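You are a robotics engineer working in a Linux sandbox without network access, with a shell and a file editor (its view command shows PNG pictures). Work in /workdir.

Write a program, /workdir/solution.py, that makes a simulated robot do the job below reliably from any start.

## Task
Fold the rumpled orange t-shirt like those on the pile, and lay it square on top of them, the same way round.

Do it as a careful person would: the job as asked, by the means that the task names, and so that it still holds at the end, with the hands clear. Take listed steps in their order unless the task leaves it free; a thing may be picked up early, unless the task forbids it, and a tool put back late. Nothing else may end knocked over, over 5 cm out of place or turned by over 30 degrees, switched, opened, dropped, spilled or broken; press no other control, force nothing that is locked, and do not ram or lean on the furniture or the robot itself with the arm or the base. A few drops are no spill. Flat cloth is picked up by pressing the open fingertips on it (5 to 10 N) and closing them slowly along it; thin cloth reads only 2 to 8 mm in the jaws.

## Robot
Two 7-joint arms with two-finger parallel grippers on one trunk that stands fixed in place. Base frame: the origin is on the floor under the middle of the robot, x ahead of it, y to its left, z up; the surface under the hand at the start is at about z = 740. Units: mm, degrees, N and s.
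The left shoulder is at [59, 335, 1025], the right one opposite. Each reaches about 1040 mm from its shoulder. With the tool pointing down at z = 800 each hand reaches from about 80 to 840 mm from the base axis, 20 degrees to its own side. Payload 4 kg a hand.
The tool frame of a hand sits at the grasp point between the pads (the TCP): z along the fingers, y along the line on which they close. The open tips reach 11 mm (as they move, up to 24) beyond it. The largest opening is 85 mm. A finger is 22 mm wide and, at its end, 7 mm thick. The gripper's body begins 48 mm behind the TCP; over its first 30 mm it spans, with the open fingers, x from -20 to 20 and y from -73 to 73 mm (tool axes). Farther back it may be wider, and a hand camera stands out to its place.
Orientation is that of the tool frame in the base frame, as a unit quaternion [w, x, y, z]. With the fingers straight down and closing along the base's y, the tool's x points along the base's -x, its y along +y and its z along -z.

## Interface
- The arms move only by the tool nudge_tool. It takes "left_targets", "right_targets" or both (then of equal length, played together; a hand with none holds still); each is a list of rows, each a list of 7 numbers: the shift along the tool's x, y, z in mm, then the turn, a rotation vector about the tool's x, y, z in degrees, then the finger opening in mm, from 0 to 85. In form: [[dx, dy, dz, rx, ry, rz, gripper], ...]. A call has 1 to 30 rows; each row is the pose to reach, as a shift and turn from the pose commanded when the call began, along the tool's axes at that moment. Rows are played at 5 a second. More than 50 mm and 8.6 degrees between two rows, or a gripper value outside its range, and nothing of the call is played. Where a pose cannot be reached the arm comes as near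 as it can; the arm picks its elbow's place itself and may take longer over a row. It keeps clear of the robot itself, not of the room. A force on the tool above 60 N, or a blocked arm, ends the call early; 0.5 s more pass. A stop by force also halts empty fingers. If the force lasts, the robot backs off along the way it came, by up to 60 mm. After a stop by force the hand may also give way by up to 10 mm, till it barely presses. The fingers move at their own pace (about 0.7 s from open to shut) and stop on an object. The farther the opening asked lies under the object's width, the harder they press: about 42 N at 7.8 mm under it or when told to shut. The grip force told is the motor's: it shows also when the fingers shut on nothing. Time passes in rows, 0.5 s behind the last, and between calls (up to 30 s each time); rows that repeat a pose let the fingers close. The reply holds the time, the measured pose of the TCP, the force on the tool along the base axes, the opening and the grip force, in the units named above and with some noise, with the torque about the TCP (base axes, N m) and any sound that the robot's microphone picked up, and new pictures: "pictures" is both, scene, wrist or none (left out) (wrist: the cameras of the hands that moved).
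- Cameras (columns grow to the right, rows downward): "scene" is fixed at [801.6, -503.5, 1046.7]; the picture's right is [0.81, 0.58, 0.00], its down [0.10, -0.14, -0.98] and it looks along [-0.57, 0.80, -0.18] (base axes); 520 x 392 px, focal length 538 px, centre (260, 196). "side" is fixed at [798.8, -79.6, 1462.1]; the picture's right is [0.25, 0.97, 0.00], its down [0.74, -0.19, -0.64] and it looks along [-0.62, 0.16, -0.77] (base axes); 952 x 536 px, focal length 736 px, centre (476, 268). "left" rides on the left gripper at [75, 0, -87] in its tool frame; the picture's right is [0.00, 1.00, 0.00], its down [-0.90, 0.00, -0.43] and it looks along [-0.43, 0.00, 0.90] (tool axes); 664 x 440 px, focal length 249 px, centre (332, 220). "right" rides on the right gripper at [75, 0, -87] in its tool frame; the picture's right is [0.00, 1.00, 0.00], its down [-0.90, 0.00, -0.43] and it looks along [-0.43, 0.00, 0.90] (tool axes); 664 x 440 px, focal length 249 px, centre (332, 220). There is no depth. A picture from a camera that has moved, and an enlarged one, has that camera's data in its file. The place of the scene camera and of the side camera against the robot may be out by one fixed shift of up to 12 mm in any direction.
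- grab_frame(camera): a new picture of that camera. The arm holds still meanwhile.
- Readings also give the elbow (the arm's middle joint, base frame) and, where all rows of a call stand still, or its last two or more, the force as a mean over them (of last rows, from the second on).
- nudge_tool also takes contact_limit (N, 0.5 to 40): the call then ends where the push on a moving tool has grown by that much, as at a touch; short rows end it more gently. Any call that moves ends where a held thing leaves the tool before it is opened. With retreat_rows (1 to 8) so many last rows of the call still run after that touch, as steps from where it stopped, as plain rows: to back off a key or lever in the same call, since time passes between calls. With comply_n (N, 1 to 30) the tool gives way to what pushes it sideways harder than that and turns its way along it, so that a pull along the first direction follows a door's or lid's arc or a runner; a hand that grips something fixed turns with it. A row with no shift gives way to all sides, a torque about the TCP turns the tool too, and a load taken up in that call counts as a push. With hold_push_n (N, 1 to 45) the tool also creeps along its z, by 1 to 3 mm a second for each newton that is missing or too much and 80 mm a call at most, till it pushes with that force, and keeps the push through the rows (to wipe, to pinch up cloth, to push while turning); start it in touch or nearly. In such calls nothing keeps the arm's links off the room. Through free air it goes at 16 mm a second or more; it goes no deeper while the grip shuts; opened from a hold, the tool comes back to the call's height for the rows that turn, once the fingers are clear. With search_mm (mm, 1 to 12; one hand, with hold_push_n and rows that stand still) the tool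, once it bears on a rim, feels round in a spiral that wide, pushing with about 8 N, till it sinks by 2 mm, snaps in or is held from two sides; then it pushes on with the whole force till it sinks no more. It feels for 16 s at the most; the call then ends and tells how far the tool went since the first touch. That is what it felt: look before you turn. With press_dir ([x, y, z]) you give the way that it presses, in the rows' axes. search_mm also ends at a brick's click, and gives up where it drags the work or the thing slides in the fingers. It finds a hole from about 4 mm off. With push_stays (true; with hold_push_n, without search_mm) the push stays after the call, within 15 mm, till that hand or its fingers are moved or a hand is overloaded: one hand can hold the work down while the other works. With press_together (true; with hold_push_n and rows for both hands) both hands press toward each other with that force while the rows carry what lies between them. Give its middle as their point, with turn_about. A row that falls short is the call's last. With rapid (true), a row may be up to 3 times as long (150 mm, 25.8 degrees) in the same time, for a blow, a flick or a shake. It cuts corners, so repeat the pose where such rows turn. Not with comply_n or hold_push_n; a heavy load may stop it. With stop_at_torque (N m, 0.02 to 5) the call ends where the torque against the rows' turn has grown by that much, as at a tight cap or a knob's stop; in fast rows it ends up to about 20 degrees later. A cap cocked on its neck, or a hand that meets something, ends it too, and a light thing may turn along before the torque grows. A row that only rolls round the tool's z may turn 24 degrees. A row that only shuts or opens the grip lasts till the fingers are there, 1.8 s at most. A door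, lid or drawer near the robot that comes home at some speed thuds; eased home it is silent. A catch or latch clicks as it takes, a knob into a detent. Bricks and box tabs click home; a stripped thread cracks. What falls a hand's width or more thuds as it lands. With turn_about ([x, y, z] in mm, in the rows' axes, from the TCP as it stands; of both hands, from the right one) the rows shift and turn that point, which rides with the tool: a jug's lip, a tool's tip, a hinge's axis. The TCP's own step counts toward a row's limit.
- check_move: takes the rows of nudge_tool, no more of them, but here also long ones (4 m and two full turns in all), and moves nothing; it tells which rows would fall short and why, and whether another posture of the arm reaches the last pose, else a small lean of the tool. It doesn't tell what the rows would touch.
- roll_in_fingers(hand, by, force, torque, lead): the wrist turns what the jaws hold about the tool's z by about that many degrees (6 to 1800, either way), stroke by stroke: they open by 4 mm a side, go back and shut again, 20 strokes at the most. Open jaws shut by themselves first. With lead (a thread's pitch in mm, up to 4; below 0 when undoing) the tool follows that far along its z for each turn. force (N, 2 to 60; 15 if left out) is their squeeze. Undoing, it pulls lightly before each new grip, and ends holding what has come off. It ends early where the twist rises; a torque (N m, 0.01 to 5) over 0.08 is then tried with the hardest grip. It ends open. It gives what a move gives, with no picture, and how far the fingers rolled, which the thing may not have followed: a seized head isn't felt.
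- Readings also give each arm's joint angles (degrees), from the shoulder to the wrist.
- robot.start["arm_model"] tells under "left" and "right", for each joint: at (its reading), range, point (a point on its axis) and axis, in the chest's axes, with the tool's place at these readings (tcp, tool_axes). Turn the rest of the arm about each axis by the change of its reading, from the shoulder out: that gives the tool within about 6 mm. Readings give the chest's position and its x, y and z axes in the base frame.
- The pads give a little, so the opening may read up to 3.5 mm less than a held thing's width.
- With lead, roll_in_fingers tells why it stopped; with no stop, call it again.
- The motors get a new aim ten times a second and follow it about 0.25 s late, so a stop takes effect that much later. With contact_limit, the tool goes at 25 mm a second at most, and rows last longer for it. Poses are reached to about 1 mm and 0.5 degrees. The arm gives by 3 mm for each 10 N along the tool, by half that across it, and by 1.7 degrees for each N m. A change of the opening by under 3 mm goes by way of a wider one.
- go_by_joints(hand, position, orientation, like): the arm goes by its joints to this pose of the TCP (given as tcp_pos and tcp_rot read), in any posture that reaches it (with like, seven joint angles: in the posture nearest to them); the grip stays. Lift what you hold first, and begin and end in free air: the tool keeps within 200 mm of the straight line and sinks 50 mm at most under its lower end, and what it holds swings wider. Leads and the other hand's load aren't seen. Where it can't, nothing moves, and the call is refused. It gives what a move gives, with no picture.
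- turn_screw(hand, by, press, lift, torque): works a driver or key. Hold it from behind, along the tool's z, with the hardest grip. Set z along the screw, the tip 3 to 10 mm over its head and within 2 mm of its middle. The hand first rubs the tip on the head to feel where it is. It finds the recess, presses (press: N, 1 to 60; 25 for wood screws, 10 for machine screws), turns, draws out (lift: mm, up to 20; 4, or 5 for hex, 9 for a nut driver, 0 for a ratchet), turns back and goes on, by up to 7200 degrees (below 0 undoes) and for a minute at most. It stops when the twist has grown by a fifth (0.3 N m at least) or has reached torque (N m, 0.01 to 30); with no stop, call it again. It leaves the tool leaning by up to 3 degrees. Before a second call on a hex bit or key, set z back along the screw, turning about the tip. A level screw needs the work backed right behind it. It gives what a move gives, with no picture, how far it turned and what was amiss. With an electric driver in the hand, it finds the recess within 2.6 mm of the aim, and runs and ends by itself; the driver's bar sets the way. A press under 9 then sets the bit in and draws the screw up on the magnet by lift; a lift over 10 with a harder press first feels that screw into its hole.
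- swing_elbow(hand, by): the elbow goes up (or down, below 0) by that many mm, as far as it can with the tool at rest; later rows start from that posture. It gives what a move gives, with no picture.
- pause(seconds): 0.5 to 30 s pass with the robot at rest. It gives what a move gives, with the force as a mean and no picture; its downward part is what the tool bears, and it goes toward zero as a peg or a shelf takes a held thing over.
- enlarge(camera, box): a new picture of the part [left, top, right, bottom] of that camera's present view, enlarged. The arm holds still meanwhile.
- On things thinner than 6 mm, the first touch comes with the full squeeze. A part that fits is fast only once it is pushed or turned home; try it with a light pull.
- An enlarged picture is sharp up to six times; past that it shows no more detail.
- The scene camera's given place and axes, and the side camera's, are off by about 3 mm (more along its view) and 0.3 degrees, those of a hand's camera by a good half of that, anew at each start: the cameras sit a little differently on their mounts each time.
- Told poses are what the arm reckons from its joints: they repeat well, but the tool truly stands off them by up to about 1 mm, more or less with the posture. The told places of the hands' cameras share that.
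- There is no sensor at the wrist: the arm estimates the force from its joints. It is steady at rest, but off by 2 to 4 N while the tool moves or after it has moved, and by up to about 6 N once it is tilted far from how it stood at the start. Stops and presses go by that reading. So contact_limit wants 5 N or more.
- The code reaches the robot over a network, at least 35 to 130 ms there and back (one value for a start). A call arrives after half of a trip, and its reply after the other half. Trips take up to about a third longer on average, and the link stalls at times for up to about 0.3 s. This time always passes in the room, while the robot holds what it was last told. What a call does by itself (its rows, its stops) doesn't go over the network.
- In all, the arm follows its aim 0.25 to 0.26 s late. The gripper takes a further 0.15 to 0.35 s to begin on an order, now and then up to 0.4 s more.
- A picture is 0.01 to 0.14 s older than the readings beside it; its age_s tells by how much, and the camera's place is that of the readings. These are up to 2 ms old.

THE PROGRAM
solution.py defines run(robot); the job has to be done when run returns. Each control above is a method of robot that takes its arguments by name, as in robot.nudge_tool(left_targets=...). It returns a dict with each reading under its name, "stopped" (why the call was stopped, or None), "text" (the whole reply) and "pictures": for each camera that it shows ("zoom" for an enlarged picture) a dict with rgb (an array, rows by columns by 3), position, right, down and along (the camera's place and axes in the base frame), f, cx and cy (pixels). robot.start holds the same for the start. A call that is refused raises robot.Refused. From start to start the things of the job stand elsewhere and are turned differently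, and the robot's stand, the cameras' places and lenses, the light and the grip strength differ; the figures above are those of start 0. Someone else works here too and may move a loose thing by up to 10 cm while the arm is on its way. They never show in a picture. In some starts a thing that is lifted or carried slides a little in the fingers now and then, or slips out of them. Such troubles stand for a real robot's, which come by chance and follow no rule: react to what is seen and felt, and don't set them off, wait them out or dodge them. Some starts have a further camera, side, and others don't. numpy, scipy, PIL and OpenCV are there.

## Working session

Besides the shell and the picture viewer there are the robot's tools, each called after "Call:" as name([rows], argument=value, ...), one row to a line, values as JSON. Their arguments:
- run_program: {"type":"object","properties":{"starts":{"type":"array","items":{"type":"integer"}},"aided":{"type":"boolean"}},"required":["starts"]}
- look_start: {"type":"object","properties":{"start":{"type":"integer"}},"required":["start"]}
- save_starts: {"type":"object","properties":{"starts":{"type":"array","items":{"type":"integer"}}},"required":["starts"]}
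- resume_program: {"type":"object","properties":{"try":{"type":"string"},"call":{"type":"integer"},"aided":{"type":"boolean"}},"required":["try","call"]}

Start 0 reads:
time: 0.0
left_tcp_pos: [509.7, 188.9, 1039.5]
left_tcp_rot: [0.0, -0.001, 1.0, 0.0]
left_wrist_force: [0.0, 0.0, 0.0]
left_torque: [0.0, 0.0, 0.0]
left_gripper_width: 85.1
left_gripper_force: 0.0
left_joint angles: [-8.2, 28.5, -42.1, 77.7, 18.9, 80.9, 146.5]
left_elbow: [254.0, 365.0, 1397.0]
right_tcp_pos: [431.3, -159.4, 1098.4]
right_tcp_rot: [0.0, 0.0, 1.0, 0.0]
right_wrist_force: [0.0, 0.0, 0.0]
right_torque: [0.0, 0.0, 0.0]
right_gripper_width: 85.1
right_gripper_force: 0.0
right_joint angles: [-9.4, 18.9, -48.4, 80.6, 14.0, 86.7, 141.8]
right_elbow: [188.9, -359.0, 1423.9]
chest position: [0.1, -0.2, 1025.0]
chest axes: [[1.0, 0.0004, 0.0], [-0.0004, 1.0, 0.0], [0.0, 0.0, 1.0]]
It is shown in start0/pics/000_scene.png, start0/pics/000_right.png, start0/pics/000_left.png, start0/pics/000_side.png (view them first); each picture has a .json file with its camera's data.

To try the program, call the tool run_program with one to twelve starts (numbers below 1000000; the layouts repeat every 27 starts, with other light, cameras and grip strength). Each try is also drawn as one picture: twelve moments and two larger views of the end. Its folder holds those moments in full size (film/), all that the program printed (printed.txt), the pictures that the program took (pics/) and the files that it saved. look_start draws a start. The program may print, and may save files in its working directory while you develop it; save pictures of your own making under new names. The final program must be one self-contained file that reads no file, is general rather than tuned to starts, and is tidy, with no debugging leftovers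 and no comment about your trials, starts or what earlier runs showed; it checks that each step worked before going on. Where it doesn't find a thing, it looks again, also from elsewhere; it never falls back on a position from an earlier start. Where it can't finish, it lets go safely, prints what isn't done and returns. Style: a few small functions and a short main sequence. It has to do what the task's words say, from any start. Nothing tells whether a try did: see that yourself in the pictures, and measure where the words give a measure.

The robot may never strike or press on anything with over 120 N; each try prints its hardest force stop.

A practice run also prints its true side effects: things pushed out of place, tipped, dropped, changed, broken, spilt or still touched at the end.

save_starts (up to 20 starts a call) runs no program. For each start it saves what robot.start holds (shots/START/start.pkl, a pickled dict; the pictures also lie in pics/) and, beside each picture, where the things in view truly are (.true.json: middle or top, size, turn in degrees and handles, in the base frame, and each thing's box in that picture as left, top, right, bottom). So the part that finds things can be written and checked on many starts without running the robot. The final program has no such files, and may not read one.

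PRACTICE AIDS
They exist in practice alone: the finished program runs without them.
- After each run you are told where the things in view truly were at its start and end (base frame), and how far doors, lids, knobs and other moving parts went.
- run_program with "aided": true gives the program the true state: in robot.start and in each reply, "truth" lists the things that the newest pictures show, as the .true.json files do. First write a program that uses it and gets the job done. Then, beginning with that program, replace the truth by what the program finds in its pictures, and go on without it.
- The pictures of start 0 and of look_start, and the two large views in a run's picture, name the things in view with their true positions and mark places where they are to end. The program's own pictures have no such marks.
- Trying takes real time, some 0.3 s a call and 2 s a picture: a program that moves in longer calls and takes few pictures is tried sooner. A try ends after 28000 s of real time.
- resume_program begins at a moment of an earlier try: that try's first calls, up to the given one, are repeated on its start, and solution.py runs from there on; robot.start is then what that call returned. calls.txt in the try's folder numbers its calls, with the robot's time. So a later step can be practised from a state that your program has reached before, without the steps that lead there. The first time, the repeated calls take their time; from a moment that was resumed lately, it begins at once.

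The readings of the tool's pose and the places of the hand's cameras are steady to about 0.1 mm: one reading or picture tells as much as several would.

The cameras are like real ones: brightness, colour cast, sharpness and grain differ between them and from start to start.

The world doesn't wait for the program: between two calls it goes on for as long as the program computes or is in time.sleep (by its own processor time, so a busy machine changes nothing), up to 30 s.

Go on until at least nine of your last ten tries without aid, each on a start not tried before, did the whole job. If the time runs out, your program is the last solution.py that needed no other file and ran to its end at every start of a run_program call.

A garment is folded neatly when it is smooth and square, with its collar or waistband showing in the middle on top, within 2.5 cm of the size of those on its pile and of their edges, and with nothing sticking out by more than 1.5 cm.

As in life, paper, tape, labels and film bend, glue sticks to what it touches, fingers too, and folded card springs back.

```bash
cd /workdir; ls -laR . | head -50; nproc; free -g; python3 -V; cat start0/pics/*.json
```

```text
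.:
total 16
drwxr-xr-x  4 agent agent 4096 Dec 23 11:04 .
drwxr-xr-x 22 root  root  4096 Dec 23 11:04 ..
drwxr-xr-x  2 agent agent 4096 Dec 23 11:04 pics
drwxr-xr-x  3 agent agent 4096 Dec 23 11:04 start0

./pics:
total 8
drwxr-xr-x 2 agent agent 4096 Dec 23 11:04 .
drwxr-xr-x 4 agent agent 4096 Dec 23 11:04 ..

./start0:
total 12
drwxr-xr-x 3 agent agent 4096 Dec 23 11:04 .
drwxr-xr-x 4 agent agent 4096 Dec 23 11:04 ..
drwxr-xr-x 2 agent agent 4096 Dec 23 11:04 pics

./start0/pics:
total 1588
drwxr-xr-x 2 agent agent   4096 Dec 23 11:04 .
drwxr-xr-x 3 agent agent   4096 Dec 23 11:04 ..
-rw-r--r-- 1 agent agent    190 Jan  1  1970 000_left.json
-rw-r--r-- 1 agent agent 297667 Jan  1  1970 000_left.png
-rw-r--r-- 1 agent agent    194 Jan  1  1970 000_right.json
-rw-r--r-- 1 agent agent 365347 Jan  1  1970 000_right.png
-rw-r--r-- 1 agent agent    196 Jan  1  1970 000_scene.json
-rw-r--r-- 1 agent agent 258787 Jan  1  1970 000_scene.png
-rw-r--r-- 1 agent agent    193 Jan  1  1970 000_side.json
-rw-r--r-- 1 agent agent 669225 Jan  1  1970 000_side.png
2
               total        used        free      shared  buff/cache   available
Mem:               3           0           3           0           0           3
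Swap:              0           0           0
Python 3.13.15
{"position": [434.7, 189.0, 1126.7], "right": [-0.002, 1.0, -0.0], "down": [0.9028, 0.0019, 0.4301], "along": [0.4301, 0.0008, -0.9028], "f": 249.4, "cx": 332.0, "cy": 220.0, "age_s": 0.028}{"position": [355.9, -160.0, 1185.6], "right": [-0.0008, 1.0, 0.0006], "down": [0.9025, 0.0005, 0.4307], "along": [0.4307, 0.0008, -0.9025], "f": 249.4, "cx": 332.0, "cy": 220.0, "age_s": 0.045}{"position": [801.6, -503.5, 1046.7], "right": [0.8144, 0.5803, 0.0], "down": [0.1022, -0.1435, -0.9844], "along": [-0.5713, 0.8016, -0.1762], "f": 538.5, "cx": 260.0, "cy": 196.0, "age_s": 0.042}{"position": [798.8, -79.6, 1462.1], "right": [0.2505, 0.9681, 0.0], "down": [0.7444, -0.1926, -0.6393], "along": [-0.6189, 0.1602, -0.769], "f": 736.3, "cx": 476.0, "cy": 268.0, "age_s": 0.02}
```

View /workdir/start0/pics/000_scene.png

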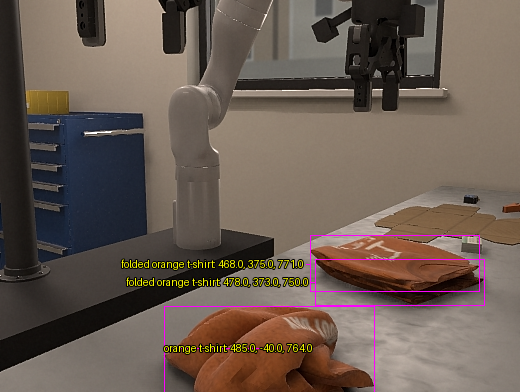

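View /workdir/start0/pics/000_side.png

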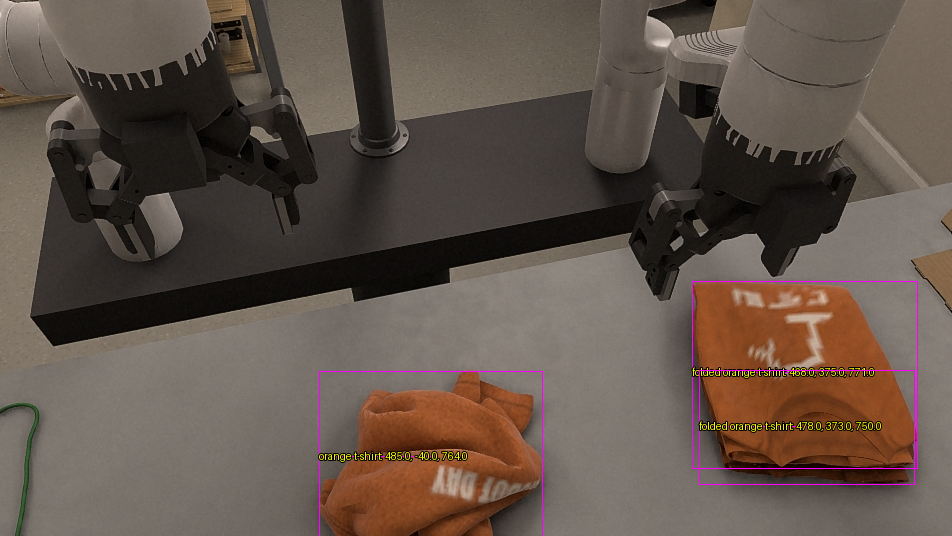

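View /workdir/start0/pics/000_left.png

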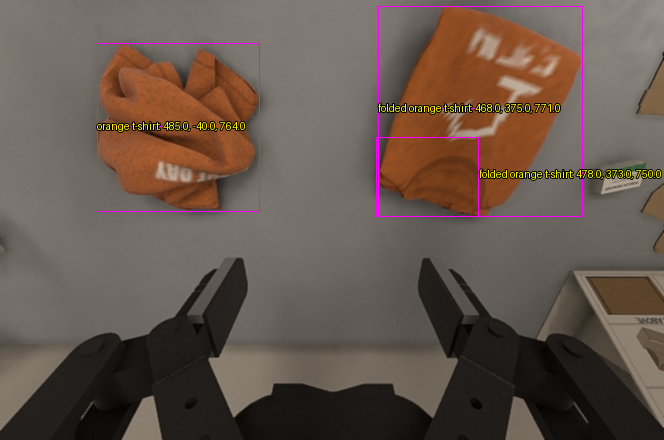

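View /workdir/start0/pics/000_right.png

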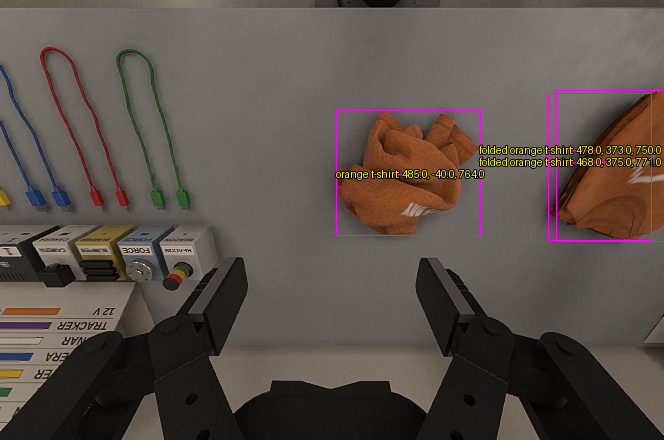

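Call:
save_starts(starts=[0,1,2,3,4,5,6,7,8,9,10,11,12,13])

```text
shots/0: start.pkl, pics/000_scene.true.json, pics/000_right.true.json, pics/000_left.true.json, pics/000_side.true.json
shots/1: start.pkl, pics/000_scene.true.json, pics/000_right.true.json, pics/000_left.true.json, pics/000_side.true.json
shots/2: start.pkl, pics/000_scene.true.json, pics/000_right.true.json, pics/000_left.true.json, pics/000_side.true.json
shots/3: start.pkl, pics/000_scene.true.json, pics/000_right.true.json, pics/000_left.true.json, pics/000_side.true.json
shots/4: start.pkl, pics/000_scene.true.json, pics/000_right.true.json, pics/000_left.true.json, pics/000_side.true.json
shots/5: start.pkl, pics/000_scene.true.json, pics/000_right.true.json, pics/000_left.true.json, pics/000_side.true.json
shots/6: start.pkl, pics/000_scene.true.json, pics/000_right.true.json, pics/000_left.true.json, pics/000_side.true.json
shots/7: start.pkl, pics/000_scene.true.json, pics/000_right.true.json, pics/000_left.true.json, pics/000_side.true.json
shots/8: start.pkl, pics/000_scene.true.json, pics/000_right.true.json, pics/000_left.true.json, pics/000_side.true.json
shots/9: start.pkl, pics/000_scene.true.json, pics/000_right.true.json, pics/000_left.true.json, pics/000_side.true.json
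shots/10: start.pkl, pics/000_scene.true.json, pics/000_right.true.json, pics/000_left.true.json, pics/000_side.true.json
shots/11: start.pkl, pics/000_scene.true.json, pics/000_right.true.json, pics/000_left.true.json, pics/000_side.true.json
shots/12: start.pkl, pics/000_scene.true.json, pics/000_right.true.json, pics/000_left.true.json, pics/000_side.true.json
shots/13: start.pkl, pics/000_scene.true.json, pics/000_right.true.json, pics/000_left.true.json, pics/000_side.true.json
```

```bash
cd /workdir; ls -R shots/0; cat shots/0/pics/000_left.true.json; echo; cat shots/0/pics/000_right.true.json; python3 -c "
import pickle
s=pickle.load(open('shots/0/start.pkl','rb'))
for k,v in s.items():
    if k=='pictures':
        for c,p in v.items(): print(c,{a:(b if a!='rgb' else b.shape) for a,b in p.items()})
    else: print(k,':',v)
"; pip list 2>/dev/null; which gcc g++ cc clang
```

```text
shots/0:
pics
start.pkl

shots/0/pics:
000_left.json
000_left.png
000_left.true.json
000_right.json
000_right.png
000_right.true.json
000_scene.json
000_scene.png
000_scene.true.json
000_side.json
000_side.png
000_side.true.json
{"time_s": 0.0, "things": [{"name": "orange t-shirt", "centre": [485.0, -40.0, 764.0], "corners": [[368.0, -79.0, 744.0], [495.0, -152.0, 753.0], [598.0, 3.0, 742.0], [426.0, 88.0, 753.0]], "top_z": 810.0, "own_corners": [[416.0, -38.0, 741.0], [442.0, -39.0, 742.0], [509.0, -91.0, 741.0], [432.0, 81.0, 741.0]], "lies_open": 0.21, "neck": [540.0, 0.0, 742.0], "box": [97, 43, 259, 211]}, {"name": "folded orange t-shirt", "centre": [468.0, 375.0, 771.0], "size": [215.0, 244.0, 21.0], "yaw": -104.0, "tilt": 0, "foot_top_z": [761.0, 781.0], "box": [378, 6, 582, 216]}, {"name": "folded orange t-shirt", "centre": [478.0, 373.0, 750.0], "size": [215.0, 244.0, 21.0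], "yaw": -106.0, "tilt": 0, "foot_top_z": [738.0, 762.0], "box": [376, 137, 478, 216]}]}
{"time_s": 0.0, "things": [{"name": "orange t-shirt", "centre": [485.0, -40.0, 764.0], "corners": [[368.0, -79.0, 744.0], [495.0, -152.0, 753.0], [598.0, 3.0, 742.0], [426.0, 88.0, 753.0]], "top_z": 810.0, "own_corners": [[416.0, -38.0, 741.0], [442.0, -39.0, 742.0], [509.0, -91.0, 741.0], [432.0, 81.0, 741.0]], "lies_open": 0.21, "neck": [540.0, 0.0, 742.0], "box": [336, 110, 480, 235]}, {"name": "folded orange t-shirt", "centre": [468.0, 375.0, 771.0], "size": [215.0, 244.0, 21.0], "yaw": -104.0, "tilt": 0, "foot_top_z": [761.0, 781.0], "box": [556, 90, 664, 241]}, {"name": "folded orange t-shirt", "centre": [478.0, 373.0, 750.0], "size": [215.0, 244.0, 21.0], "yaw": -106.0, "tilt": 0, "foot_top_z": [738.0, 762.0], "box": [548, 93, 651, 240]}]}stopped : None
text : time: 0.0
left_tcp_pos: [509.7, 188.9, 1039.5]
left_tcp_rot: [0.0, -0.001, 1.0, 0.0]
left_wrist_force: [0.0, 0.0, 0.0]
left_torque: [0.0, 0.0, 0.0]
left_gripper_width: 85.1
left_gripper_force: 0.0
left_joint angles: [-8.2, 28.5, -42.1, 77.7, 18.9, 80.9, 146.5]
left_elbow: [254.0, 365.0, 1397.0]
right_tcp_pos: [431.3, -159.4, 1098.4]
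right_tcp_rot: [0.0, 0.0, 1.0, 0.0]
right_wrist_force: [0.0, 0.0, 0.0]
right_torque: [0.0, 0.0, 0.0]
right_gripper_width: 85.1
right_gripper_force: 0.0
right_joint angles: [-9.4, 18.9, -48.4, 80.6, 14.0, 86.7, 141.8]
right_elbow: [188.9, -359.0, 1423.9]
chest position: [0.1, -0.2, 1025.0]
chest axes: [[1.0, 0.0004, 0.0], [-0.0004, 1.0, 0.0], [0.0, 0.0, 1.0]]
time : 0.0
left_tcp_pos : [509.7, 188.9, 1039.5]
left_tcp_rot : [0.0, -0.001, 1.0, 0.0]
left_wrist_force : [0.0, 0.0, 0.0]
left_torque : [0.0, 0.0, 0.0]
left_gripper_width : 85.1
left_gripper_force : 0.0
left_joint angles : [-8.2, 28.5, -42.1, 77.7, 18.9, 80.9, 146.5]
left_elbow : [254.0, 365.0, 1397.0]
right_tcp_pos : [431.3, -159.4, 1098.4]
right_tcp_rot : [0.0, 0.0, 1.0, 0.0]
right_wrist_force : [0.0, 0.0, 0.0]
right_torque : [0.0, 0.0, 0.0]
right_gripper_width : 85.1
right_gripper_force : 0.0
right_joint angles : [-9.4, 18.9, -48.4, 80.6, 14.0, 86.7, 141.8]
right_elbow : [188.9, -359.0, 1423.9]
chest position : [0.1, -0.2, 1025.0]
chest axes : [[1.0, 0.0004, 0.0], [-0.0004, 1.0, 0.0], [0.0, 0.0, 1.0]]
scene {'position': array([ 801.6, -503.5, 1046.7]), 'right': array([0.8144, 0.5803, 0.    ]), 'down': array([ 0.1022, -0.1435, -0.9844]), 'along': array([-0.5713,  0.8016, -0.1762]), 'f': 538.5, 'cx': 260.0, 'cy': 196.0, 'age_s': 0.042, 'rgb': (392, 520, 3)}
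right {'position': array([ 355.9, -160. , 1185.6]), 'right': array([-8.e-04,  1.e+00,  6.e-04]), 'down': array([9.025e-01, 5.000e-04, 4.307e-01]), 'along': array([ 4.307e-01,  8.000e-04, -9.025e-01]), 'f': 249.4, 'cx': 332.0, 'cy': 220.0, 'age_s': 0.045, 'rgb': (440, 664, 3)}
left {'position': array([ 434.7,  189. , 1126.7]), 'right': array([-0.002,  1.   , -0.   ]), 'down': array([0.9028, 0.0019, 0.4301]), 'along': array([ 4.301e-01,  8.000e-04, -9.028e-01]), 'f': 249.4, 'cx': 332.0, 'cy': 220.0, 'age_s': 0.028, 'rgb': (440, 664, 3)}
side {'position': array([ 798.8,  -79.6, 1462.1]), 'right': array([0.2505, 0.9681, 0.    ]), 'down': array([ 0.7444, -0.1926, -0.6393]), 'along': array([-0.6189,  0.1602, -0.769 ]), 'f': 736.3, 'cx': 476.0, 'cy': 268.0, 'age_s': 0.02, 'rgb': (536, 952, 3)}
arm_model : {'left': {'at': [-8.18, 28.49, -42.14, 77.7, 18.9, 80.92, 146.49], 'range': [[-175.0, 175.0], [-126.0, 126.0], [-175.0, 175.0], [2.0, 145.0], [-175.0, 175.0], [-117.0, 117.0], [-175.0, 175.0]], 'point': [[60.0, 330.0, -128.4], [59.2, 335.3, 0.0], [157.7, 355.9, 184.9], [254.0, 365.0, 371.8], [422.7, 246.4, 340.8], [509.9, 188.7, 324.1], [509.7, 188.5, 156.6]], 'axis': [[0.0, 0.0, -1.0], [-0.1423, 0.9898, 0.0], [0.4722, 0.0679, 0.8789], [0.4782, 0.8179, -0.3201], [0.8241, -0.5438, -0.1585], [0.5508, 0.8347, -0.0003], [-0.0007, 0.0001, -1.0]], 'slides': [False, False, False, False, False, False, False], 'tcp': [509.6, 188.6, 14.6], 'tool_axes': [[-1.0, -0.0015, 0.0007], [-0.0015, 1.0, 0.0001], [-0.0007, 0.0001, -1.0]]}, 'right': {'at': [-9.43, 18.89, -48.42, 80.6, 14.03, 86.67, 141.77], 'range': [[-175.0, 175.0], [-126.0, 126.0], [-175.0, 175.0], [2.0, 145.0], [-175.0, 175.0], [-117.0, 117.0], [-175.0, 175.0]], 'point': [[60.0, -330.0, -128.4], [59.1, -335.3, 0.0], [125.3, -352.8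, 199.1], [188.7, -359.0, 399.7], [348.4, -225.3, 389.2], [431.3, -159.7, 383.1], [431.3, -159.5, 215.7]], 'axis': [[0.0, 0.0, 1.0], [0.1639, 0.9865, 0.0], [-0.3193, 0.053, -0.9462], [-0.5894, 0.7707, 0.2421], [-0.7843, -0.6178, 0.0574], [-0.6188, 0.7856, 0.0001], [-0.0005, -0.0005, 1.0]], 'slides': [False, False, False, False, False, False, False], 'tcp': [431.4, -159.5, 73.6], 'tool_axes': [[-1.0, 0.0001, -0.0005], [0.0001, 1.0, 0.0005], [0.0005, 0.0005, -1.0]]}}which: no gcc in (/usr/local/sbin:/usr/local/bin:/usr/sbin:/usr/bin:/sbin:/bin)
which: no g++ in (/usr/local/sbin:/usr/local/bin:/usr/sbin:/usr/bin:/sbin:/bin)
which: no cc in (/usr/local/sbin:/usr/local/bin:/usr/sbin:/usr/bin:/sbin:/bin)
which: no clang in (/usr/local/sbin:/usr/local/bin:/usr/sbin:/usr/bin:/sbin:/bin)
```

Call:
save_starts(starts=[14,15,16,17,18,19,20,21,22,23,24,25,26,27,28])

```text
shots/14: start.pkl, pics/000_scene.true.json, pics/000_right.true.json, pics/000_left.true.json, pics/000_side.true.json
shots/15: start.pkl, pics/000_scene.true.json, pics/000_right.true.json, pics/000_left.true.json, pics/000_side.true.json
shots/16: start.pkl, pics/000_scene.true.json, pics/000_right.true.json, pics/000_left.true.json, pics/000_side.true.json
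shots/17: start.pkl, pics/000_scene.true.json, pics/000_right.true.json, pics/000_left.true.json, pics/000_side.true.json
shots/18: start.pkl, pics/000_scene.true.json, pics/000_right.true.json, pics/000_left.true.json, pics/000_side.true.json
shots/19: start.pkl, pics/000_scene.true.json, pics/000_right.true.json, pics/000_left.true.json, pics/000_side.true.json
shots/20: start.pkl, pics/000_scene.true.json, pics/000_right.true.json, pics/000_left.true.json, pics/000_side.true.json
shots/21: start.pkl, pics/000_scene.true.json, pics/000_right.true.json, pics/000_left.true.json, pics/000_side.true.json
shots/22: start.pkl, pics/000_scene.true.json, pics/000_right.true.json, pics/000_left.true.json, pics/000_side.true.json
shots/23: start.pkl, pics/000_scene.true.json, pics/000_right.true.json, pics/000_left.true.json, pics/000_side.true.json
shots/24: start.pkl, pics/000_scene.true.json, pics/000_right.true.json, pics/000_left.true.json, pics/000_side.true.json
shots/25: start.pkl, pics/000_scene.true.json, pics/000_right.true.json, pics/000_left.true.json, pics/000_side.true.json
shots/26: start.pkl, pics/000_scene.true.json, pics/000_right.true.json, pics/000_left.true.json, pics/000_side.true.json
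shots/27: start.pkl, pics/000_scene.true.json, pics/000_right.true.json, pics/000_left.true.json, pics/000_side.true.json
shots/28: start.pkl, pics/000_scene.true.json, pics/000_right.true.json, pics/000_left.true.json, pics/000_side.true.json
```

```bash
cd /workdir; python3 -c "
import pkgutil,sys
print([m.name for m in pkgutil.iter_modules() if 'site-packages' in str(m.module_finder)])
import numpy,scipy,cv2,PIL; print(numpy.__version__,scipy.__version__,cv2.__version__,PIL.__version__)
"
cat > /tmp/m.py <<'E'
import pickle,json,cv2,numpy as np,glob
for n in range(29):
    s=pickle.load(open(f'shots/{n}/start.pkl','rb'))
    th={}
    for f in glob.glob(f'shots/{n}/pics/*.true.json'):
        for t in json.load(open(f))['things']:
            t.pop('box',None); th[(t['name'],str(t.get('centre')))]=t
    print(n,list(s['pictures']),s['left_tcp_pos'],s['right_tcp_pos'],s['chest position'],s['pictures']['left']['f'],s['pictures']['left']['rgb'].shape, s['pictures']['scene']['position'])
    for t in th.values(): print('   ',{k:v for k,v in t.items() if k not in('corners','own_corners')})
E
python3 /tmp/m.py
```

```text
['OpenGL', 'PIL', 'absl', 'etils', 'fsspec', 'glfw', 'importlib_resources', 'mujoco', 'numpy', 'scipy', 'typing_extensions', 'zipp']
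2.3.5 1.16.1 4.12.0 12.3.0
0 ['scene', 'right', 'left', 'side'] [509.7, 188.9, 1039.5] [431.3, -159.4, 1098.4] [0.1, -0.2, 1025.0] 249.4 (440, 664, 3) [ 801.6 -503.5 1046.7]
    {'name': 'orange t-shirt', 'centre': [485.0, -40.0, 764.0], 'top_z': 810.0, 'lies_open': 0.21, 'neck': [540.0, 0.0, 742.0]}
    {'name': 'folded orange t-shirt', 'centre': [468.0, 375.0, 771.0], 'size': [215.0, 244.0, 21.0], 'yaw': -104.0, 'tilt': 0, 'foot_top_z': [761.0, 781.0]}
    {'name': 'folded orange t-shirt', 'centre': [478.0, 373.0, 750.0], 'size': [215.0, 244.0, 21.0], 'yaw': -106.0, 'tilt': 0, 'foot_top_z': [738.0, 762.0]}
1 ['scene', 'right', 'left', 'side'] [474.1, 265.7, 1032.1] [513.1, -178.9, 1014.4] [-0.1, -0.0, 1024.7] 249.4 (440, 664, 3) [ 350.6  710.5 1224.7]
    {'name': 'orange t-shirt', 'centre': [441.0, 24.0, 764.0], 'top_z': 810.0, 'lies_open': 0.21, 'neck': [499.0, 58.0, 742.0]}
    {'name': 'folded orange t-shirt', 'centre': [424.0, 302.0, 771.0], 'size': [215.0, 244.0, 21.0], 'yaw': -105.0, 'tilt': 0, 'foot_top_z': [761.0, 781.0]}
    {'name': 'folded orange t-shirt', 'centre': [434.0, 301.0, 750.0], 'size': [215.0, 244.0, 21.0], 'yaw': -108.0, 'tilt': 0, 'foot_top_z': [738.0, 762.0]}
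    {'name': 'green plug', 'centre': [471.0, -441.0, 746.0], 'size': [18.0, 12.0, 47.0], 'yaw': -90.0, 'tilt': 90, 'foot_top_z': [740.0, 752.0]}
2 ['scene', 'right', 'left', 'side'] [447.0, 309.4, 1075.8] [372.1, -52.0, 1062.0] [-0.0, -0.0, 1024.8] 249.4 (440, 664, 3) [  69.8  655.8 1153.4]
    {'name': 'orange t-shirt', 'centre': [551.0, 86.0, 764.0], 'top_z': 810.0, 'lies_open': 0.21, 'neck': [583.0, 145.0, 742.0]}
    {'name': 'folded orange t-shirt', 'centre': [504.0, 452.0, 771.0], 'size': [215.0, 244.0, 21.0], 'yaw': -112.0, 'tilt': 0, 'foot_top_z': [761.0, 781.0]}
    {'name': 'folded orange t-shirt', 'centre': [514.0, 455.0, 750.0], 'size': [215.0, 244.0, 21.0], 'yaw': -114.0, 'tilt': 0, 'foot_top_z': [738.0, 762.0]}
3 ['scene', 'right', 'left', 'side'] [301.9, 452.3, 1045.0] [375.8, 11.8, 1071.3] [-0.1, 0.0, 1024.9] 249.4 (440, 664, 3) [ 809.3 -292.3 1076.3]
    {'name': 'orange t-shirt', 'centre': [444.0, 299.0, 764.0], 'top_z': 810.0, 'lies_open': 0.2, 'neck': [478.0, 357.0, 742.0]}
    {'name': 'green plug', 'centre': [521.0, -141.0, 746.0], 'size': [18.0, 12.0, 47.0], 'yaw': -90.0, 'tilt': 90, 'foot_top_z': [740.0, 752.0]}
    {'name': 'folded orange t-shirt', 'centre': [541.0, 629.0, 771.0], 'size': [215.0, 244.0, 21.0], 'yaw': -103.0, 'tilt': 0, 'foot_top_z': [761.0, 781.0]}
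    {'name': 'folded orange t-shirt', 'centre': [551.0, 626.0, 750.0], 'size': [215.0, 244.0, 21.0], 'yaw': -106.0, 'tilt': 0, 'foot_top_z': [738.0, 762.0]}
4 ['scene', 'right', 'left', 'side'] [477.7, 259.2, 1082.3] [506.0, -197.4, 1027.2] [-0.2, 0.1, 1024.8] 249.4 (440, 664, 3) [ 821.4  627.9 1044.7]
    {'name': 'orange t-shirt', 'centre': [557.0, -25.0, 764.0], 'top_z': 810.0, 'lies_open': 0.21, 'neck': [603.0, 25.0, 742.0]}
    {'name': 'folded orange t-shirt', 'centre': [576.0, 413.0, 771.0], 'size': [215.0, 244.0, 21.0], 'yaw': -105.0, 'tilt': 0, 'foot_top_z': [761.0, 781.0]}
    {'name': 'folded orange t-shirt', 'centre': [586.0, 413.0, 750.0], 'size': [215.0, 244.0, 21.0], 'yaw': -108.0, 'tilt': 0, 'foot_top_z': [738.0, 762.0]}
    {'name': 'green plug', 'centre': [621.0, -441.0, 746.0], 'size': [18.0, 12.0, 47.0], 'yaw': -90.0, 'tilt': 90, 'foot_top_z': [740.0, 752.0]}
5 ['scene', 'right', 'left', 'side'] [516.4, 170.5, 1041.0] [515.5, -172.4, 1034.2] [0.0, -0.0, 1024.8] 249.4 (440, 664, 3) [ 301.9  643.7 1204.9]
    {'name': 'orange t-shirt', 'centre': [446.0, 75.0, 764.0], 'top_z': 810.0, 'lies_open': 0.21, 'neck': [483.0, 131.0, 742.0]}
    {'name': 'folded orange t-shirt', 'centre': [377.0, 320.0, 771.0], 'size': [215.0, 244.0, 21.0], 'yaw': -90.0, 'tilt': 0, 'foot_top_z': [761.0, 781.0]}
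    {'name': 'folded orange t-shirt', 'centre': [386.0, 323.0, 750.0], 'size': [215.0, 244.0, 21.0], 'yaw': -92.0, 'tilt': 0, 'foot_top_z': [738.0, 762.0]}
    {'name': 'green plug', 'centre': [471.0, -441.0, 746.0], 'size': [18.0, 12.0, 47.0], 'yaw': -90.0, 'tilt': 90, 'foot_top_z': [740.0, 752.0]}
6 ['scene', 'right', 'left', 'side'] [512.8, 180.6, 1000.2] [413.9, -200.9, 1102.0] [0.1, -0.1, 1024.7] 249.4 (440, 664, 3) [ 862.4 -523.  1187.9]
    {'name': 'orange t-shirt', 'centre': [603.0, -45.0, 764.0], 'top_z': 810.0, 'lies_open': 0.21, 'neck': [658.0, -6.0, 742.0]}
    {'name': 'folded orange t-shirt', 'centre': [666.0, 405.0, 771.0], 'size': [215.0, 244.0, 21.0], 'yaw': -96.0, 'tilt': 0, 'foot_top_z': [761.0, 781.0]}
    {'name': 'folded orange t-shirt', 'centre': [675.0, 402.0, 750.0], 'size': [215.0, 244.0, 21.0], 'yaw': -99.0, 'tilt': 0, 'foot_top_z': [738.0, 762.0]}
7 ['scene', 'right', 'left', 'side'] [496.0, 222.2, 1055.5] [451.4, -89.2, 1102.5] [0.0, 0.1, 1024.6] 249.4 (440, 664, 3) [ 201.8  656.5 1156.4]
    {'name': 'orange t-shirt', 'centre': [559.0, 86.0, 764.0], 'top_z': 810.0, 'lies_open': 0.21, 'neck': [603.0, 137.0, 742.0]}
    {'name': 'folded orange t-shirt', 'centre': [462.0, 475.0, 771.0], 'size': [215.0, 244.0, 21.0], 'yaw': -90.0, 'tilt': 0, 'foot_top_z': [761.0, 781.0]}
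    {'name': 'folded orange t-shirt', 'centre': [471.0, 479.0, 750.0], 'size': [215.0, 244.0, 21.0], 'yaw': -92.0, 'tilt': 0, 'foot_top_z': [738.0, 762.0]}
8 ['scene', 'right', 'left', 'side'] [447.2, 108.5, 1043.3] [447.4, -420.3, 1055.6] [-0.0, 0.1, 1024.8] 249.4 (440, 664, 3) [  -9.9 -732.6 1058.2]
    {'name': 'orange t-shirt', 'centre': [551.0, -149.0, 764.0], 'top_z': 810.0, 'lies_open': 0.21, 'neck': [579.0, -87.0, 742.0]}
    {'name': 'folded orange t-shirt', 'centre': [529.0, 209.0, 771.0], 'size': [215.0, 244.0, 21.0], 'yaw': -64.0, 'tilt': 0, 'foot_top_z': [761.0, 781.0]}
    {'name': 'folded orange t-shirt', 'centre': [536.0, 217.0, 750.0], 'size': [215.0, 244.0, 21.0], 'yaw': -67.0, 'tilt': 0, 'foot_top_z': [738.0, 762.0]}
    {'name': 'green plug', 'centre': [571.0, -591.0, 746.0], 'size': [18.0, 12.0, 47.0], 'yaw': -90.0, 'tilt': 90, 'foot_top_z': [740.0, 752.0]}
9 ['scene', 'right', 'left', 'side'] [420.1, 187.5, 1094.7] [511.2, -183.1, 1009.6] [0.0, -0.0, 1024.9] 249.4 (440, 664, 3) [  28.5  549.4 1043.3]
    {'name': 'orange t-shirt', 'centre': [566.0, 96.0, 764.0], 'top_z': 810.0, 'lies_open': 0.2, 'neck': [606.0, 151.0, 742.0]}
    {'name': 'green plug', 'centre': [571.0, -391.0, 746.0], 'size': [18.0, 12.0, 47.0], 'yaw': -90.0, 'tilt': 90, 'foot_top_z': [740.0, 752.0]}
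    {'name': 'folded orange t-shirt', 'centre': [489.0, 441.0, 771.0], 'size': [215.0, 244.0, 21.0], 'yaw': -79.0, 'tilt': 0, 'foot_top_z': [761.0, 781.0]}
    {'name': 'folded orange t-shirt', 'centre': [501.0, 454.0, 750.0], 'size': [215.0, 244.0, 21.0], 'yaw': -82.0, 'tilt': 0, 'foot_top_z': [738.0, 762.0]}
10 ['scene', 'right', 'left', 'side'] [424.3, 175.0, 1080.5] [435.9, -146.9, 1051.8] [0.1, -0.2, 1024.8] 249.4 (440, 664, 3) [ 747.1 -512.5 1193.4]
    {'name': 'orange t-shirt', 'centre': [537.0, 45.0, 764.0], 'top_z': 810.0, 'lies_open': 0.21, 'neck': [585.0, 93.0, 742.0]}
    {'name': 'folded orange t-shirt', 'centre': [570.0, 448.0, 771.0], 'size': [215.0, 244.0, 21.0], 'yaw': -91.0, 'tilt': 0, 'foot_top_z': [761.0, 781.0]}
11 ['scene', 'right', 'left', 'side'] [495.4, 384.7, 1095.9] [527.6, -132.8, 1017.0] [0.0, -0.1, 1024.9] 249.4 (440, 664, 3) [ 307.3 -614.5 1144.1]
    {'name': 'orange t-shirt', 'centre': [362.0, 130.0, 764.0], 'top_z': 810.0, 'lies_open': 0.21, 'neck': [424.0, 157.0, 742.0]}
    {'name': 'green plug', 'centre': [471.0, -341.0, 746.0], 'size': [18.0, 12.0, 47.0], 'yaw': -90.0, 'tilt': 90, 'foot_top_z': [740.0, 752.0]}
    {'name': 'folded orange t-shirt', 'centre': [388.0, 510.0, 771.0], 'size': [215.0, 244.0, 21.0], 'yaw': -85.0, 'tilt': 0, 'foot_top_z': [761.0, 781.0]}
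    {'name': 'folded orange t-shirt', 'centre': [401.0, 518.0, 750.0], 'size': [215.0, 244.0, 21.0], 'yaw': -88.0, 'tilt': 0, 'foot_top_z': [738.0, 762.0]}
12 ['scene', 'right', 'left', 'side'] [423.2, 180.3, 1067.5] [483.5, -248.2, 1003.1] [0.1, 0.0, 1024.8] 249.4 (440, 664, 3) [ 884.5 -531.1 1150.2]
    {'name': 'orange t-shirt', 'centre': [581.0, -13.0, 764.0], 'top_z': 810.0, 'lies_open': 0.21, 'neck': [626.0, 37.0, 742.0]}
    {'name': 'green plug', 'centre': [621.0, -441.0, 746.0], 'size': [18.0, 12.0, 47.0], 'yaw': -90.0, 'tilt': 90, 'foot_top_z': [740.0, 752.0]}
    {'name': 'folded orange t-shirt', 'centre': [567.0, 310.0, 771.0], 'size': [215.0, 244.0, 21.0], 'yaw': -117.0, 'tilt': 0, 'foot_top_z': [761.0, 781.0]}
    {'name': 'folded orange t-shirt', 'centre': [577.0, 314.0, 750.0], 'size': [215.0, 244.0, 21.0], 'yaw': -119.0, 'tilt': 0, 'foot_top_z': [738.0, 762.0]}
13 ['scene', 'right', 'left', 'side'] [404.8, 218.1, 1087.0] [438.3, -139.2, 1089.7] [0.3, 0.0, 1024.9] 249.4 (440, 664, 3) [ 678.3  619.2 1111.5]
    {'name': 'orange t-shirt', 'centre': [481.0, -15.0, 764.0], 'top_z': 810.0, 'lies_open': 0.2, 'neck': [519.0, 41.0, 742.0]}
    {'name': 'folded orange t-shirt', 'centre': [395.0, 428.0, 771.0], 'size': [215.0, 244.0, 21.0], 'yaw': -90.0, 'tilt': 0, 'foot_top_z': [761.0, 781.0]}
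    {'name': 'folded orange t-shirt', 'centre': [404.0, 431.0, 750.0], 'size': [215.0, 244.0, 21.0], 'yaw': -93.0, 'tilt': 0, 'foot_top_z': [738.0, 762.0]}
14 ['scene', 'right', 'left', 'side'] [542.8, 20.6, 1067.4] [443.7, -442.6, 1100.1] [-0.1, -0.0, 1024.6] 249.4 (440, 664, 3) [ -51.2 -722.3 1146.3]
    {'name': 'orange t-shirt', 'centre': [549.0, -193.0, 764.0], 'top_z': 810.0, 'lies_open': 0.21, 'neck': [604.0, -153.0, 742.0]}
    {'name': 'folded orange t-shirt', 'centre': [506.0, 69.0, 771.0], 'size': [215.0, 244.0, 21.0], 'yaw': -95.0, 'tilt': 0, 'foot_top_z': [761.0, 781.0]}
    {'name': 'folded orange t-shirt', 'centre': [515.0, 68.0, 750.0], 'size': [215.0, 244.0, 21.0], 'yaw': -97.0, 'tilt': 0, 'foot_top_z': [738.0, 762.0]}
15 ['scene', 'right', 'left', 'side'] [374.9, 34.2, 1037.9] [420.5, -345.3, 1100.3] [0.0, 0.0, 1025.0] 249.4 (440, 664, 3) [ 205.7  468.6 1074.7]
    {'name': 'orange t-shirt', 'centre': [607.0, -165.0, 764.0], 'top_z': 810.0, 'lies_open': 0.2, 'neck': [631.0, -102.0, 742.0]}
    {'name': 'folded orange t-shirt', 'centre': [559.0, 105.0, 771.0], 'size': [215.0, 244.0, 21.0], 'yaw': -63.0, 'tilt': 0, 'foot_top_z': [761.0, 781.0]}
    {'name': 'folded orange t-shirt', 'centre': [566.0, 113.0, 750.0], 'size': [215.0, 244.0, 21.0], 'yaw': -66.0, 'tilt': 0, 'foot_top_z': [738.0, 762.0]}
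16 ['scene', 'right', 'left', 'side'] [485.0, 245.3, 1004.0] [521.1, -154.8, 1014.3] [0.1, 0.0, 1025.0] 249.4 (440, 664, 3) [ 342.9  720.2 1075.1]
    {'name': 'orange t-shirt', 'centre': [544.0, 53.0, 764.0], 'top_z': 810.0, 'lies_open': 0.21, 'neck': [584.0, 108.0, 742.0]}
    {'name': 'folded orange t-shirt', 'centre': [478.0, 334.0, 771.0], 'size': [215.0, 244.0, 21.0], 'yaw': -115.0, 'tilt': 0, 'foot_top_z': [761.0, 781.0]}
    {'name': 'folded orange t-shirt', 'centre': [488.0, 339.0, 750.0], 'size': [215.0, 244.0, 21.0], 'yaw': -118.0, 'tilt': 0, 'foot_top_z': [738.0, 762.0]}
    {'name': 'green plug', 'centre': [521.0, -441.0, 746.0], 'size': [18.0, 12.0, 47.0], 'yaw': -90.0, 'tilt': 90, 'foot_top_z': [740.0, 752.0]}
17 ['scene', 'right', 'left', 'side'] [509.8, 188.6, 1042.6] [456.0, -296.1, 1103.5] [-0.0, -0.1, 1024.8] 249.4 (440, 664, 3) [ 840.3  531.4 1092.2]
    {'name': 'orange t-shirt', 'centre': [576.0, -15.0, 764.0], 'top_z': 810.0, 'lies_open': 0.2, 'neck': [598.0, 49.0, 742.0]}
    {'name': 'folded orange t-shirt', 'centre': [557.0, 295.0, 771.0], 'size': [215.0, 244.0, 21.0], 'yaw': -86.0, 'tilt': 0, 'foot_top_z': [761.0, 781.0]}
    {'name': 'folded orange t-shirt', 'centre': [567.0, 302.0, 750.0], 'size': [215.0, 244.0, 21.0], 'yaw': -89.0, 'tilt': 0, 'foot_top_z': [738.0, 762.0]}
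    {'name': 'green plug', 'centre': [571.0, -491.0, 746.0], 'size': [18.0, 12.0, 47.0], 'yaw': -90.0, 'tilt': 90, 'foot_top_z': [740.0, 752.0]}
18 ['scene', 'right', 'left', 'side'] [481.3, 411.7, 1068.9] [454.4, -72.0, 1064.8] [0.0, -0.0, 1024.7] 249.4 (440, 664, 3) [ 595.8 -500.1 1141.3]
    {'name': 'orange t-shirt', 'centre': [431.0, 76.0, 764.0], 'top_z': 810.0, 'lies_open': 0.21, 'neck': [482.0, 120.0, 742.0]}
    {'name': 'folded orange t-shirt', 'centre': [442.0, 501.0, 771.0], 'size': [215.0, 244.0, 21.0], 'yaw': -92.0, 'tilt': 0, 'foot_top_z': [761.0, 781.0]}
    {'name': 'folded orange t-shirt', 'centre': [451.0, 503.0, 750.0], 'size': [215.0, 244.0, 21.0], 'yaw': -94.0, 'tilt': 0, 'foot_top_z': [738.0, 762.0]}
    {'name': 'green plug', 'centre': [521.0, -341.0, 746.0], 'size': [18.0, 12.0, 47.0], 'yaw': -90.0, 'tilt': 90, 'foot_top_z': [740.0, 752.0]}
19 ['scene', 'right', 'left', 'side'] [436.4, 144.7, 1062.0] [473.7, -266.4, 1086.4] [-0.0, 0.1, 1024.9] 249.4 (440, 664, 3) [ 845.1  483.7 1124.8]
    {'name': 'orange t-shirt', 'centre': [594.0, -81.0, 764.0], 'top_z': 810.0, 'lies_open': 0.21, 'neck': [654.0, -51.0, 742.0]}
    {'name': 'folded orange t-shirt', 'centre': [531.0, 227.0, 771.0], 'size': [215.0, 244.0, 21.0], 'yaw': -79.0, 'tilt': 0, 'foot_top_z': [761.0, 781.0]}
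    {'name': 'folded orange t-shirt', 'centre': [542.0, 239.0, 750.0], 'size': [215.0, 244.0, 21.0], 'yaw': -82.0, 'tilt': 0, 'foot_top_z': [738.0, 762.0]}
20 ['scene', 'right', 'left', 'side'] [435.7, 144.8, 1050.5] [464.5, -282.4, 1048.2] [0.2, 0.0, 1024.6] 249.4 (440, 664, 3) [ 748.1 -987.5 1270.5]
    {'name': 'orange t-shirt', 'centre': [492.0, -78.0, 764.0], 'top_z': 810.0, 'lies_open': 0.21, 'neck': [533.0, -24.0, 742.0]}
    {'name': 'folded orange t-shirt', 'centre': [488.0, 351.0, 771.0], 'size': [215.0, 244.0, 21.0], 'yaw': -83.0, 'tilt': 0, 'foot_top_z': [761.0, 781.0]}
    {'name': 'green plug', 'centre': [471.0, -491.0, 746.0], 'size': [18.0, 12.0, 47.0], 'yaw': -90.0, 'tilt': 90, 'foot_top_z': [740.0, 752.0]}
    {'name': 'folded orange t-shirt', 'centre': [500.0, 362.0, 750.0], 'size': [215.0, 244.0, 21.0], 'yaw': -85.0, 'tilt': 0, 'foot_top_z': [738.0, 762.0]}
21 ['scene', 'right', 'left', 'side'] [466.5, 278.5, 1067.8] [450.7, -90.9, 1060.1] [-0.2, -0.1, 1024.7] 249.4 (440, 664, 3) [ 280.5  713.4 1209.9]
    {'name': 'orange t-shirt', 'centre': [514.0, 12.0, 764.0], 'top_z': 810.0, 'lies_open': 0.21, 'neck': [560.0, 62.0, 742.0]}
    {'name': 'folded orange t-shirt', 'centre': [537.0, 391.0, 771.0], 'size': [215.0, 244.0, 21.0], 'yaw': -104.0, 'tilt': 0, 'foot_top_z': [761.0, 781.0]}
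    {'name': 'folded orange t-shirt', 'centre': [547.0, 389.0, 750.0], 'size': [215.0, 244.0, 21.0], 'yaw': -107.0, 'tilt': 0, 'foot_top_z': [738.0, 762.0]}
    {'name': 'green plug', 'centre': [521.0, -391.0, 746.0], 'size': [18.0, 12.0, 47.0], 'yaw': -90.0, 'tilt': 90, 'foot_top_z': [740.0, 752.0]}
22 ['scene', 'right', 'left', 'side'] [543.4, 309.4, 1006.5] [450.4, -90.9, 1081.9] [0.0, -0.1, 1024.8] 249.4 (440, 664, 3) [ 753.9 -478.5 1058.6]
    {'name': 'orange t-shirt', 'centre': [454.0, -1.0, 764.0], 'top_z': 810.0, 'lies_open': 0.21, 'neck': [494.0, 54.0, 742.0]}
    {'name': 'folded orange t-shirt', 'centre': [440.0, 384.0, 771.0], 'size': [215.0, 244.0, 21.0], 'yaw': -102.0, 'tilt': 0, 'foot_top_z': [761.0, 781.0]}
    {'name': 'folded orange t-shirt', 'centre': [450.0, 381.0, 750.0], 'size': [215.0, 244.0, 21.0], 'yaw': -105.0, 'tilt': 0, 'foot_top_z': [738.0, 762.0]}
23 ['scene', 'right', 'left', 'side'] [497.9, 293.3, 1039.9] [504.3, -202.4, 1027.8] [-0.1, 0.1, 1024.7] 249.4 (440, 664, 3) [ 825.3  629.5 1039.2]
    {'name': 'orange t-shirt', 'centre': [568.0, 95.0, 764.0], 'top_z': 810.0, 'lies_open': 0.21, 'neck': [603.0, 152.0, 742.0]}
    {'name': 'folded orange t-shirt', 'centre': [582.0, 455.0, 771.0], 'size': [215.0, 244.0, 21.0], 'yaw': -74.0, 'tilt': 0, 'foot_top_z': [761.0, 781.0]}
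    {'name': 'green plug', 'centre': [571.0, -391.0, 746.0], 'size': [18.0, 12.0, 47.0], 'yaw': -90.0, 'tilt': 90, 'foot_top_z': [740.0, 752.0]}
24 ['scene', 'right', 'left', 'side'] [423.7, 341.3, 1088.7] [537.5, -81.0, 1008.5] [0.1, 0.0, 1024.8] 249.4 (440, 664, 3) [ 166.1  760.8 1101.2]
    {'name': 'orange t-shirt', 'centre': [537.0, 183.0, 764.0], 'top_z': 810.0, 'lies_open': 0.21, 'neck': [595.0, 217.0, 742.0]}
    {'name': 'green plug', 'centre': [571.0, -291.0, 746.0], 'size': [18.0, 12.0, 47.0], 'yaw': -90.0, 'tilt': 90, 'foot_top_z': [740.0, 752.0]}
    {'name': 'folded orange t-shirt', 'centre': [572.0, 443.0, 771.0], 'size': [215.0, 244.0, 21.0], 'yaw': -75.0, 'tilt': 0, 'foot_top_z': [761.0, 781.0]}
    {'name': 'folded orange t-shirt', 'centre': [582.0, 456.0, 750.0], 'size': [215.0, 244.0, 21.0], 'yaw': -77.0, 'tilt': 0, 'foot_top_z': [738.0, 762.0]}
25 ['scene', 'right', 'left', 'side'] [431.3, 159.8, 1100.9] [504.0, -203.6, 1034.1] [-0.1, -0.1, 1024.6] 249.4 (440, 664, 3) [ 246.4  610.5 1073.6]
    {'name': 'orange t-shirt', 'centre': [611.0, -21.0, 764.0], 'top_z': 810.0, 'lies_open': 0.21, 'neck': [665.0, 20.0, 742.0]}
    {'name': 'green plug', 'centre': [621.0, -441.0, 746.0], 'size': [18.0, 12.0, 47.0], 'yaw': -90.0, 'tilt': 90, 'foot_top_z': [740.0, 752.0]}
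26 ['scene', 'right', 'left', 'side'] [432.7, 329.8, 1052.3] [455.4, -63.7, 1016.8] [-0.3, 0.0, 1024.8] 249.4 (440, 664, 3) [ 195.   714.5 1163. ]
    {'name': 'orange t-shirt', 'centre': [567.0, 103.0, 764.0], 'top_z': 810.0, 'lies_open': 0.21, 'neck': [615.0, 150.0, 742.0]}
    {'name': 'folded orange t-shirt', 'centre': [597.0, 487.0, 771.0], 'size': [215.0, 244.0, 21.0], 'yaw': -82.0, 'tilt': 0, 'foot_top_z': [761.0, 781.0]}
    {'name': 'green plug', 'centre': [571.0, -291.0, 746.0], 'size': [18.0, 12.0, 47.0], 'yaw': -90.0, 'tilt': 90, 'foot_top_z': [740.0, 752.0]}
    {'name': 'folded orange t-shirt', 'centre': [608.0, 499.0, 750.0], 'size': [215.0, 244.0, 21.0], 'yaw': -84.0, 'tilt': 0, 'foot_top_z': [738.0, 762.0]}
27 ['scene', 'right', 'left', 'side'] [490.0, 234.9, 1062.2] [516.2, -169.7, 1023.5] [0.1, -0.2, 1024.8] 249.4 (440, 664, 3) [ 791.2 -511.  1090.4]
    {'name': 'orange t-shirt', 'centre': [485.0, -40.0, 764.0], 'top_z': 810.0, 'lies_open': 0.21, 'neck': [540.0, 0.0, 742.0]}
    {'name': 'folded orange t-shirt', 'centre': [468.0, 375.0, 771.0], 'size': [215.0, 244.0, 21.0], 'yaw': -104.0, 'tilt': 0, 'foot_top_z': [761.0, 781.0]}
    {'name': 'folded orange t-shirt', 'centre': [478.0, 373.0, 750.0], 'size': [215.0, 244.0, 21.0], 'yaw': -106.0, 'tilt': 0, 'foot_top_z': [738.0, 762.0]}
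    {'name': 'green plug', 'centre': [521.0, -441.0, 746.0], 'size': [18.0, 12.0, 47.0], 'yaw': -90.0, 'tilt': 90, 'foot_top_z': [740.0, 752.0]}
28 ['scene', 'right', 'left', 'side'] [411.1, 207.4, 1084.1] [484.9, -246.4, 1042.3] [-0.0, 0.1, 1024.6] 249.4 (440, 664, 3) [ 676.   969.3 1204.1]
    {'name': 'orange t-shirt', 'centre': [441.0, 24.0, 764.0], 'top_z': 810.0, 'lies_open': 0.21, 'neck': [499.0, 58.0, 742.0]}
    {'name': 'folded orange t-shirt', 'centre': [424.0, 302.0, 771.0], 'size': [215.0, 244.0, 21.0], 'yaw': -105.0, 'tilt': 0, 'foot_top_z': [761.0, 781.0]}
    {'name': 'folded orange t-shirt', 'centre': [434.0, 301.0, 750.0], 'size': [215.0, 244.0, 21.0], 'yaw': -108.0, 'tilt': 0, 'foot_top_z': [738.0, 762.0]}
    {'name': 'green plug', 'centre': [471.0, -441.0, 746.0], 'size': [18.0, 12.0, 47.0], 'yaw': -90.0, 'tilt': 90, 'foot_top_z': [740.0, 752.0]}
```

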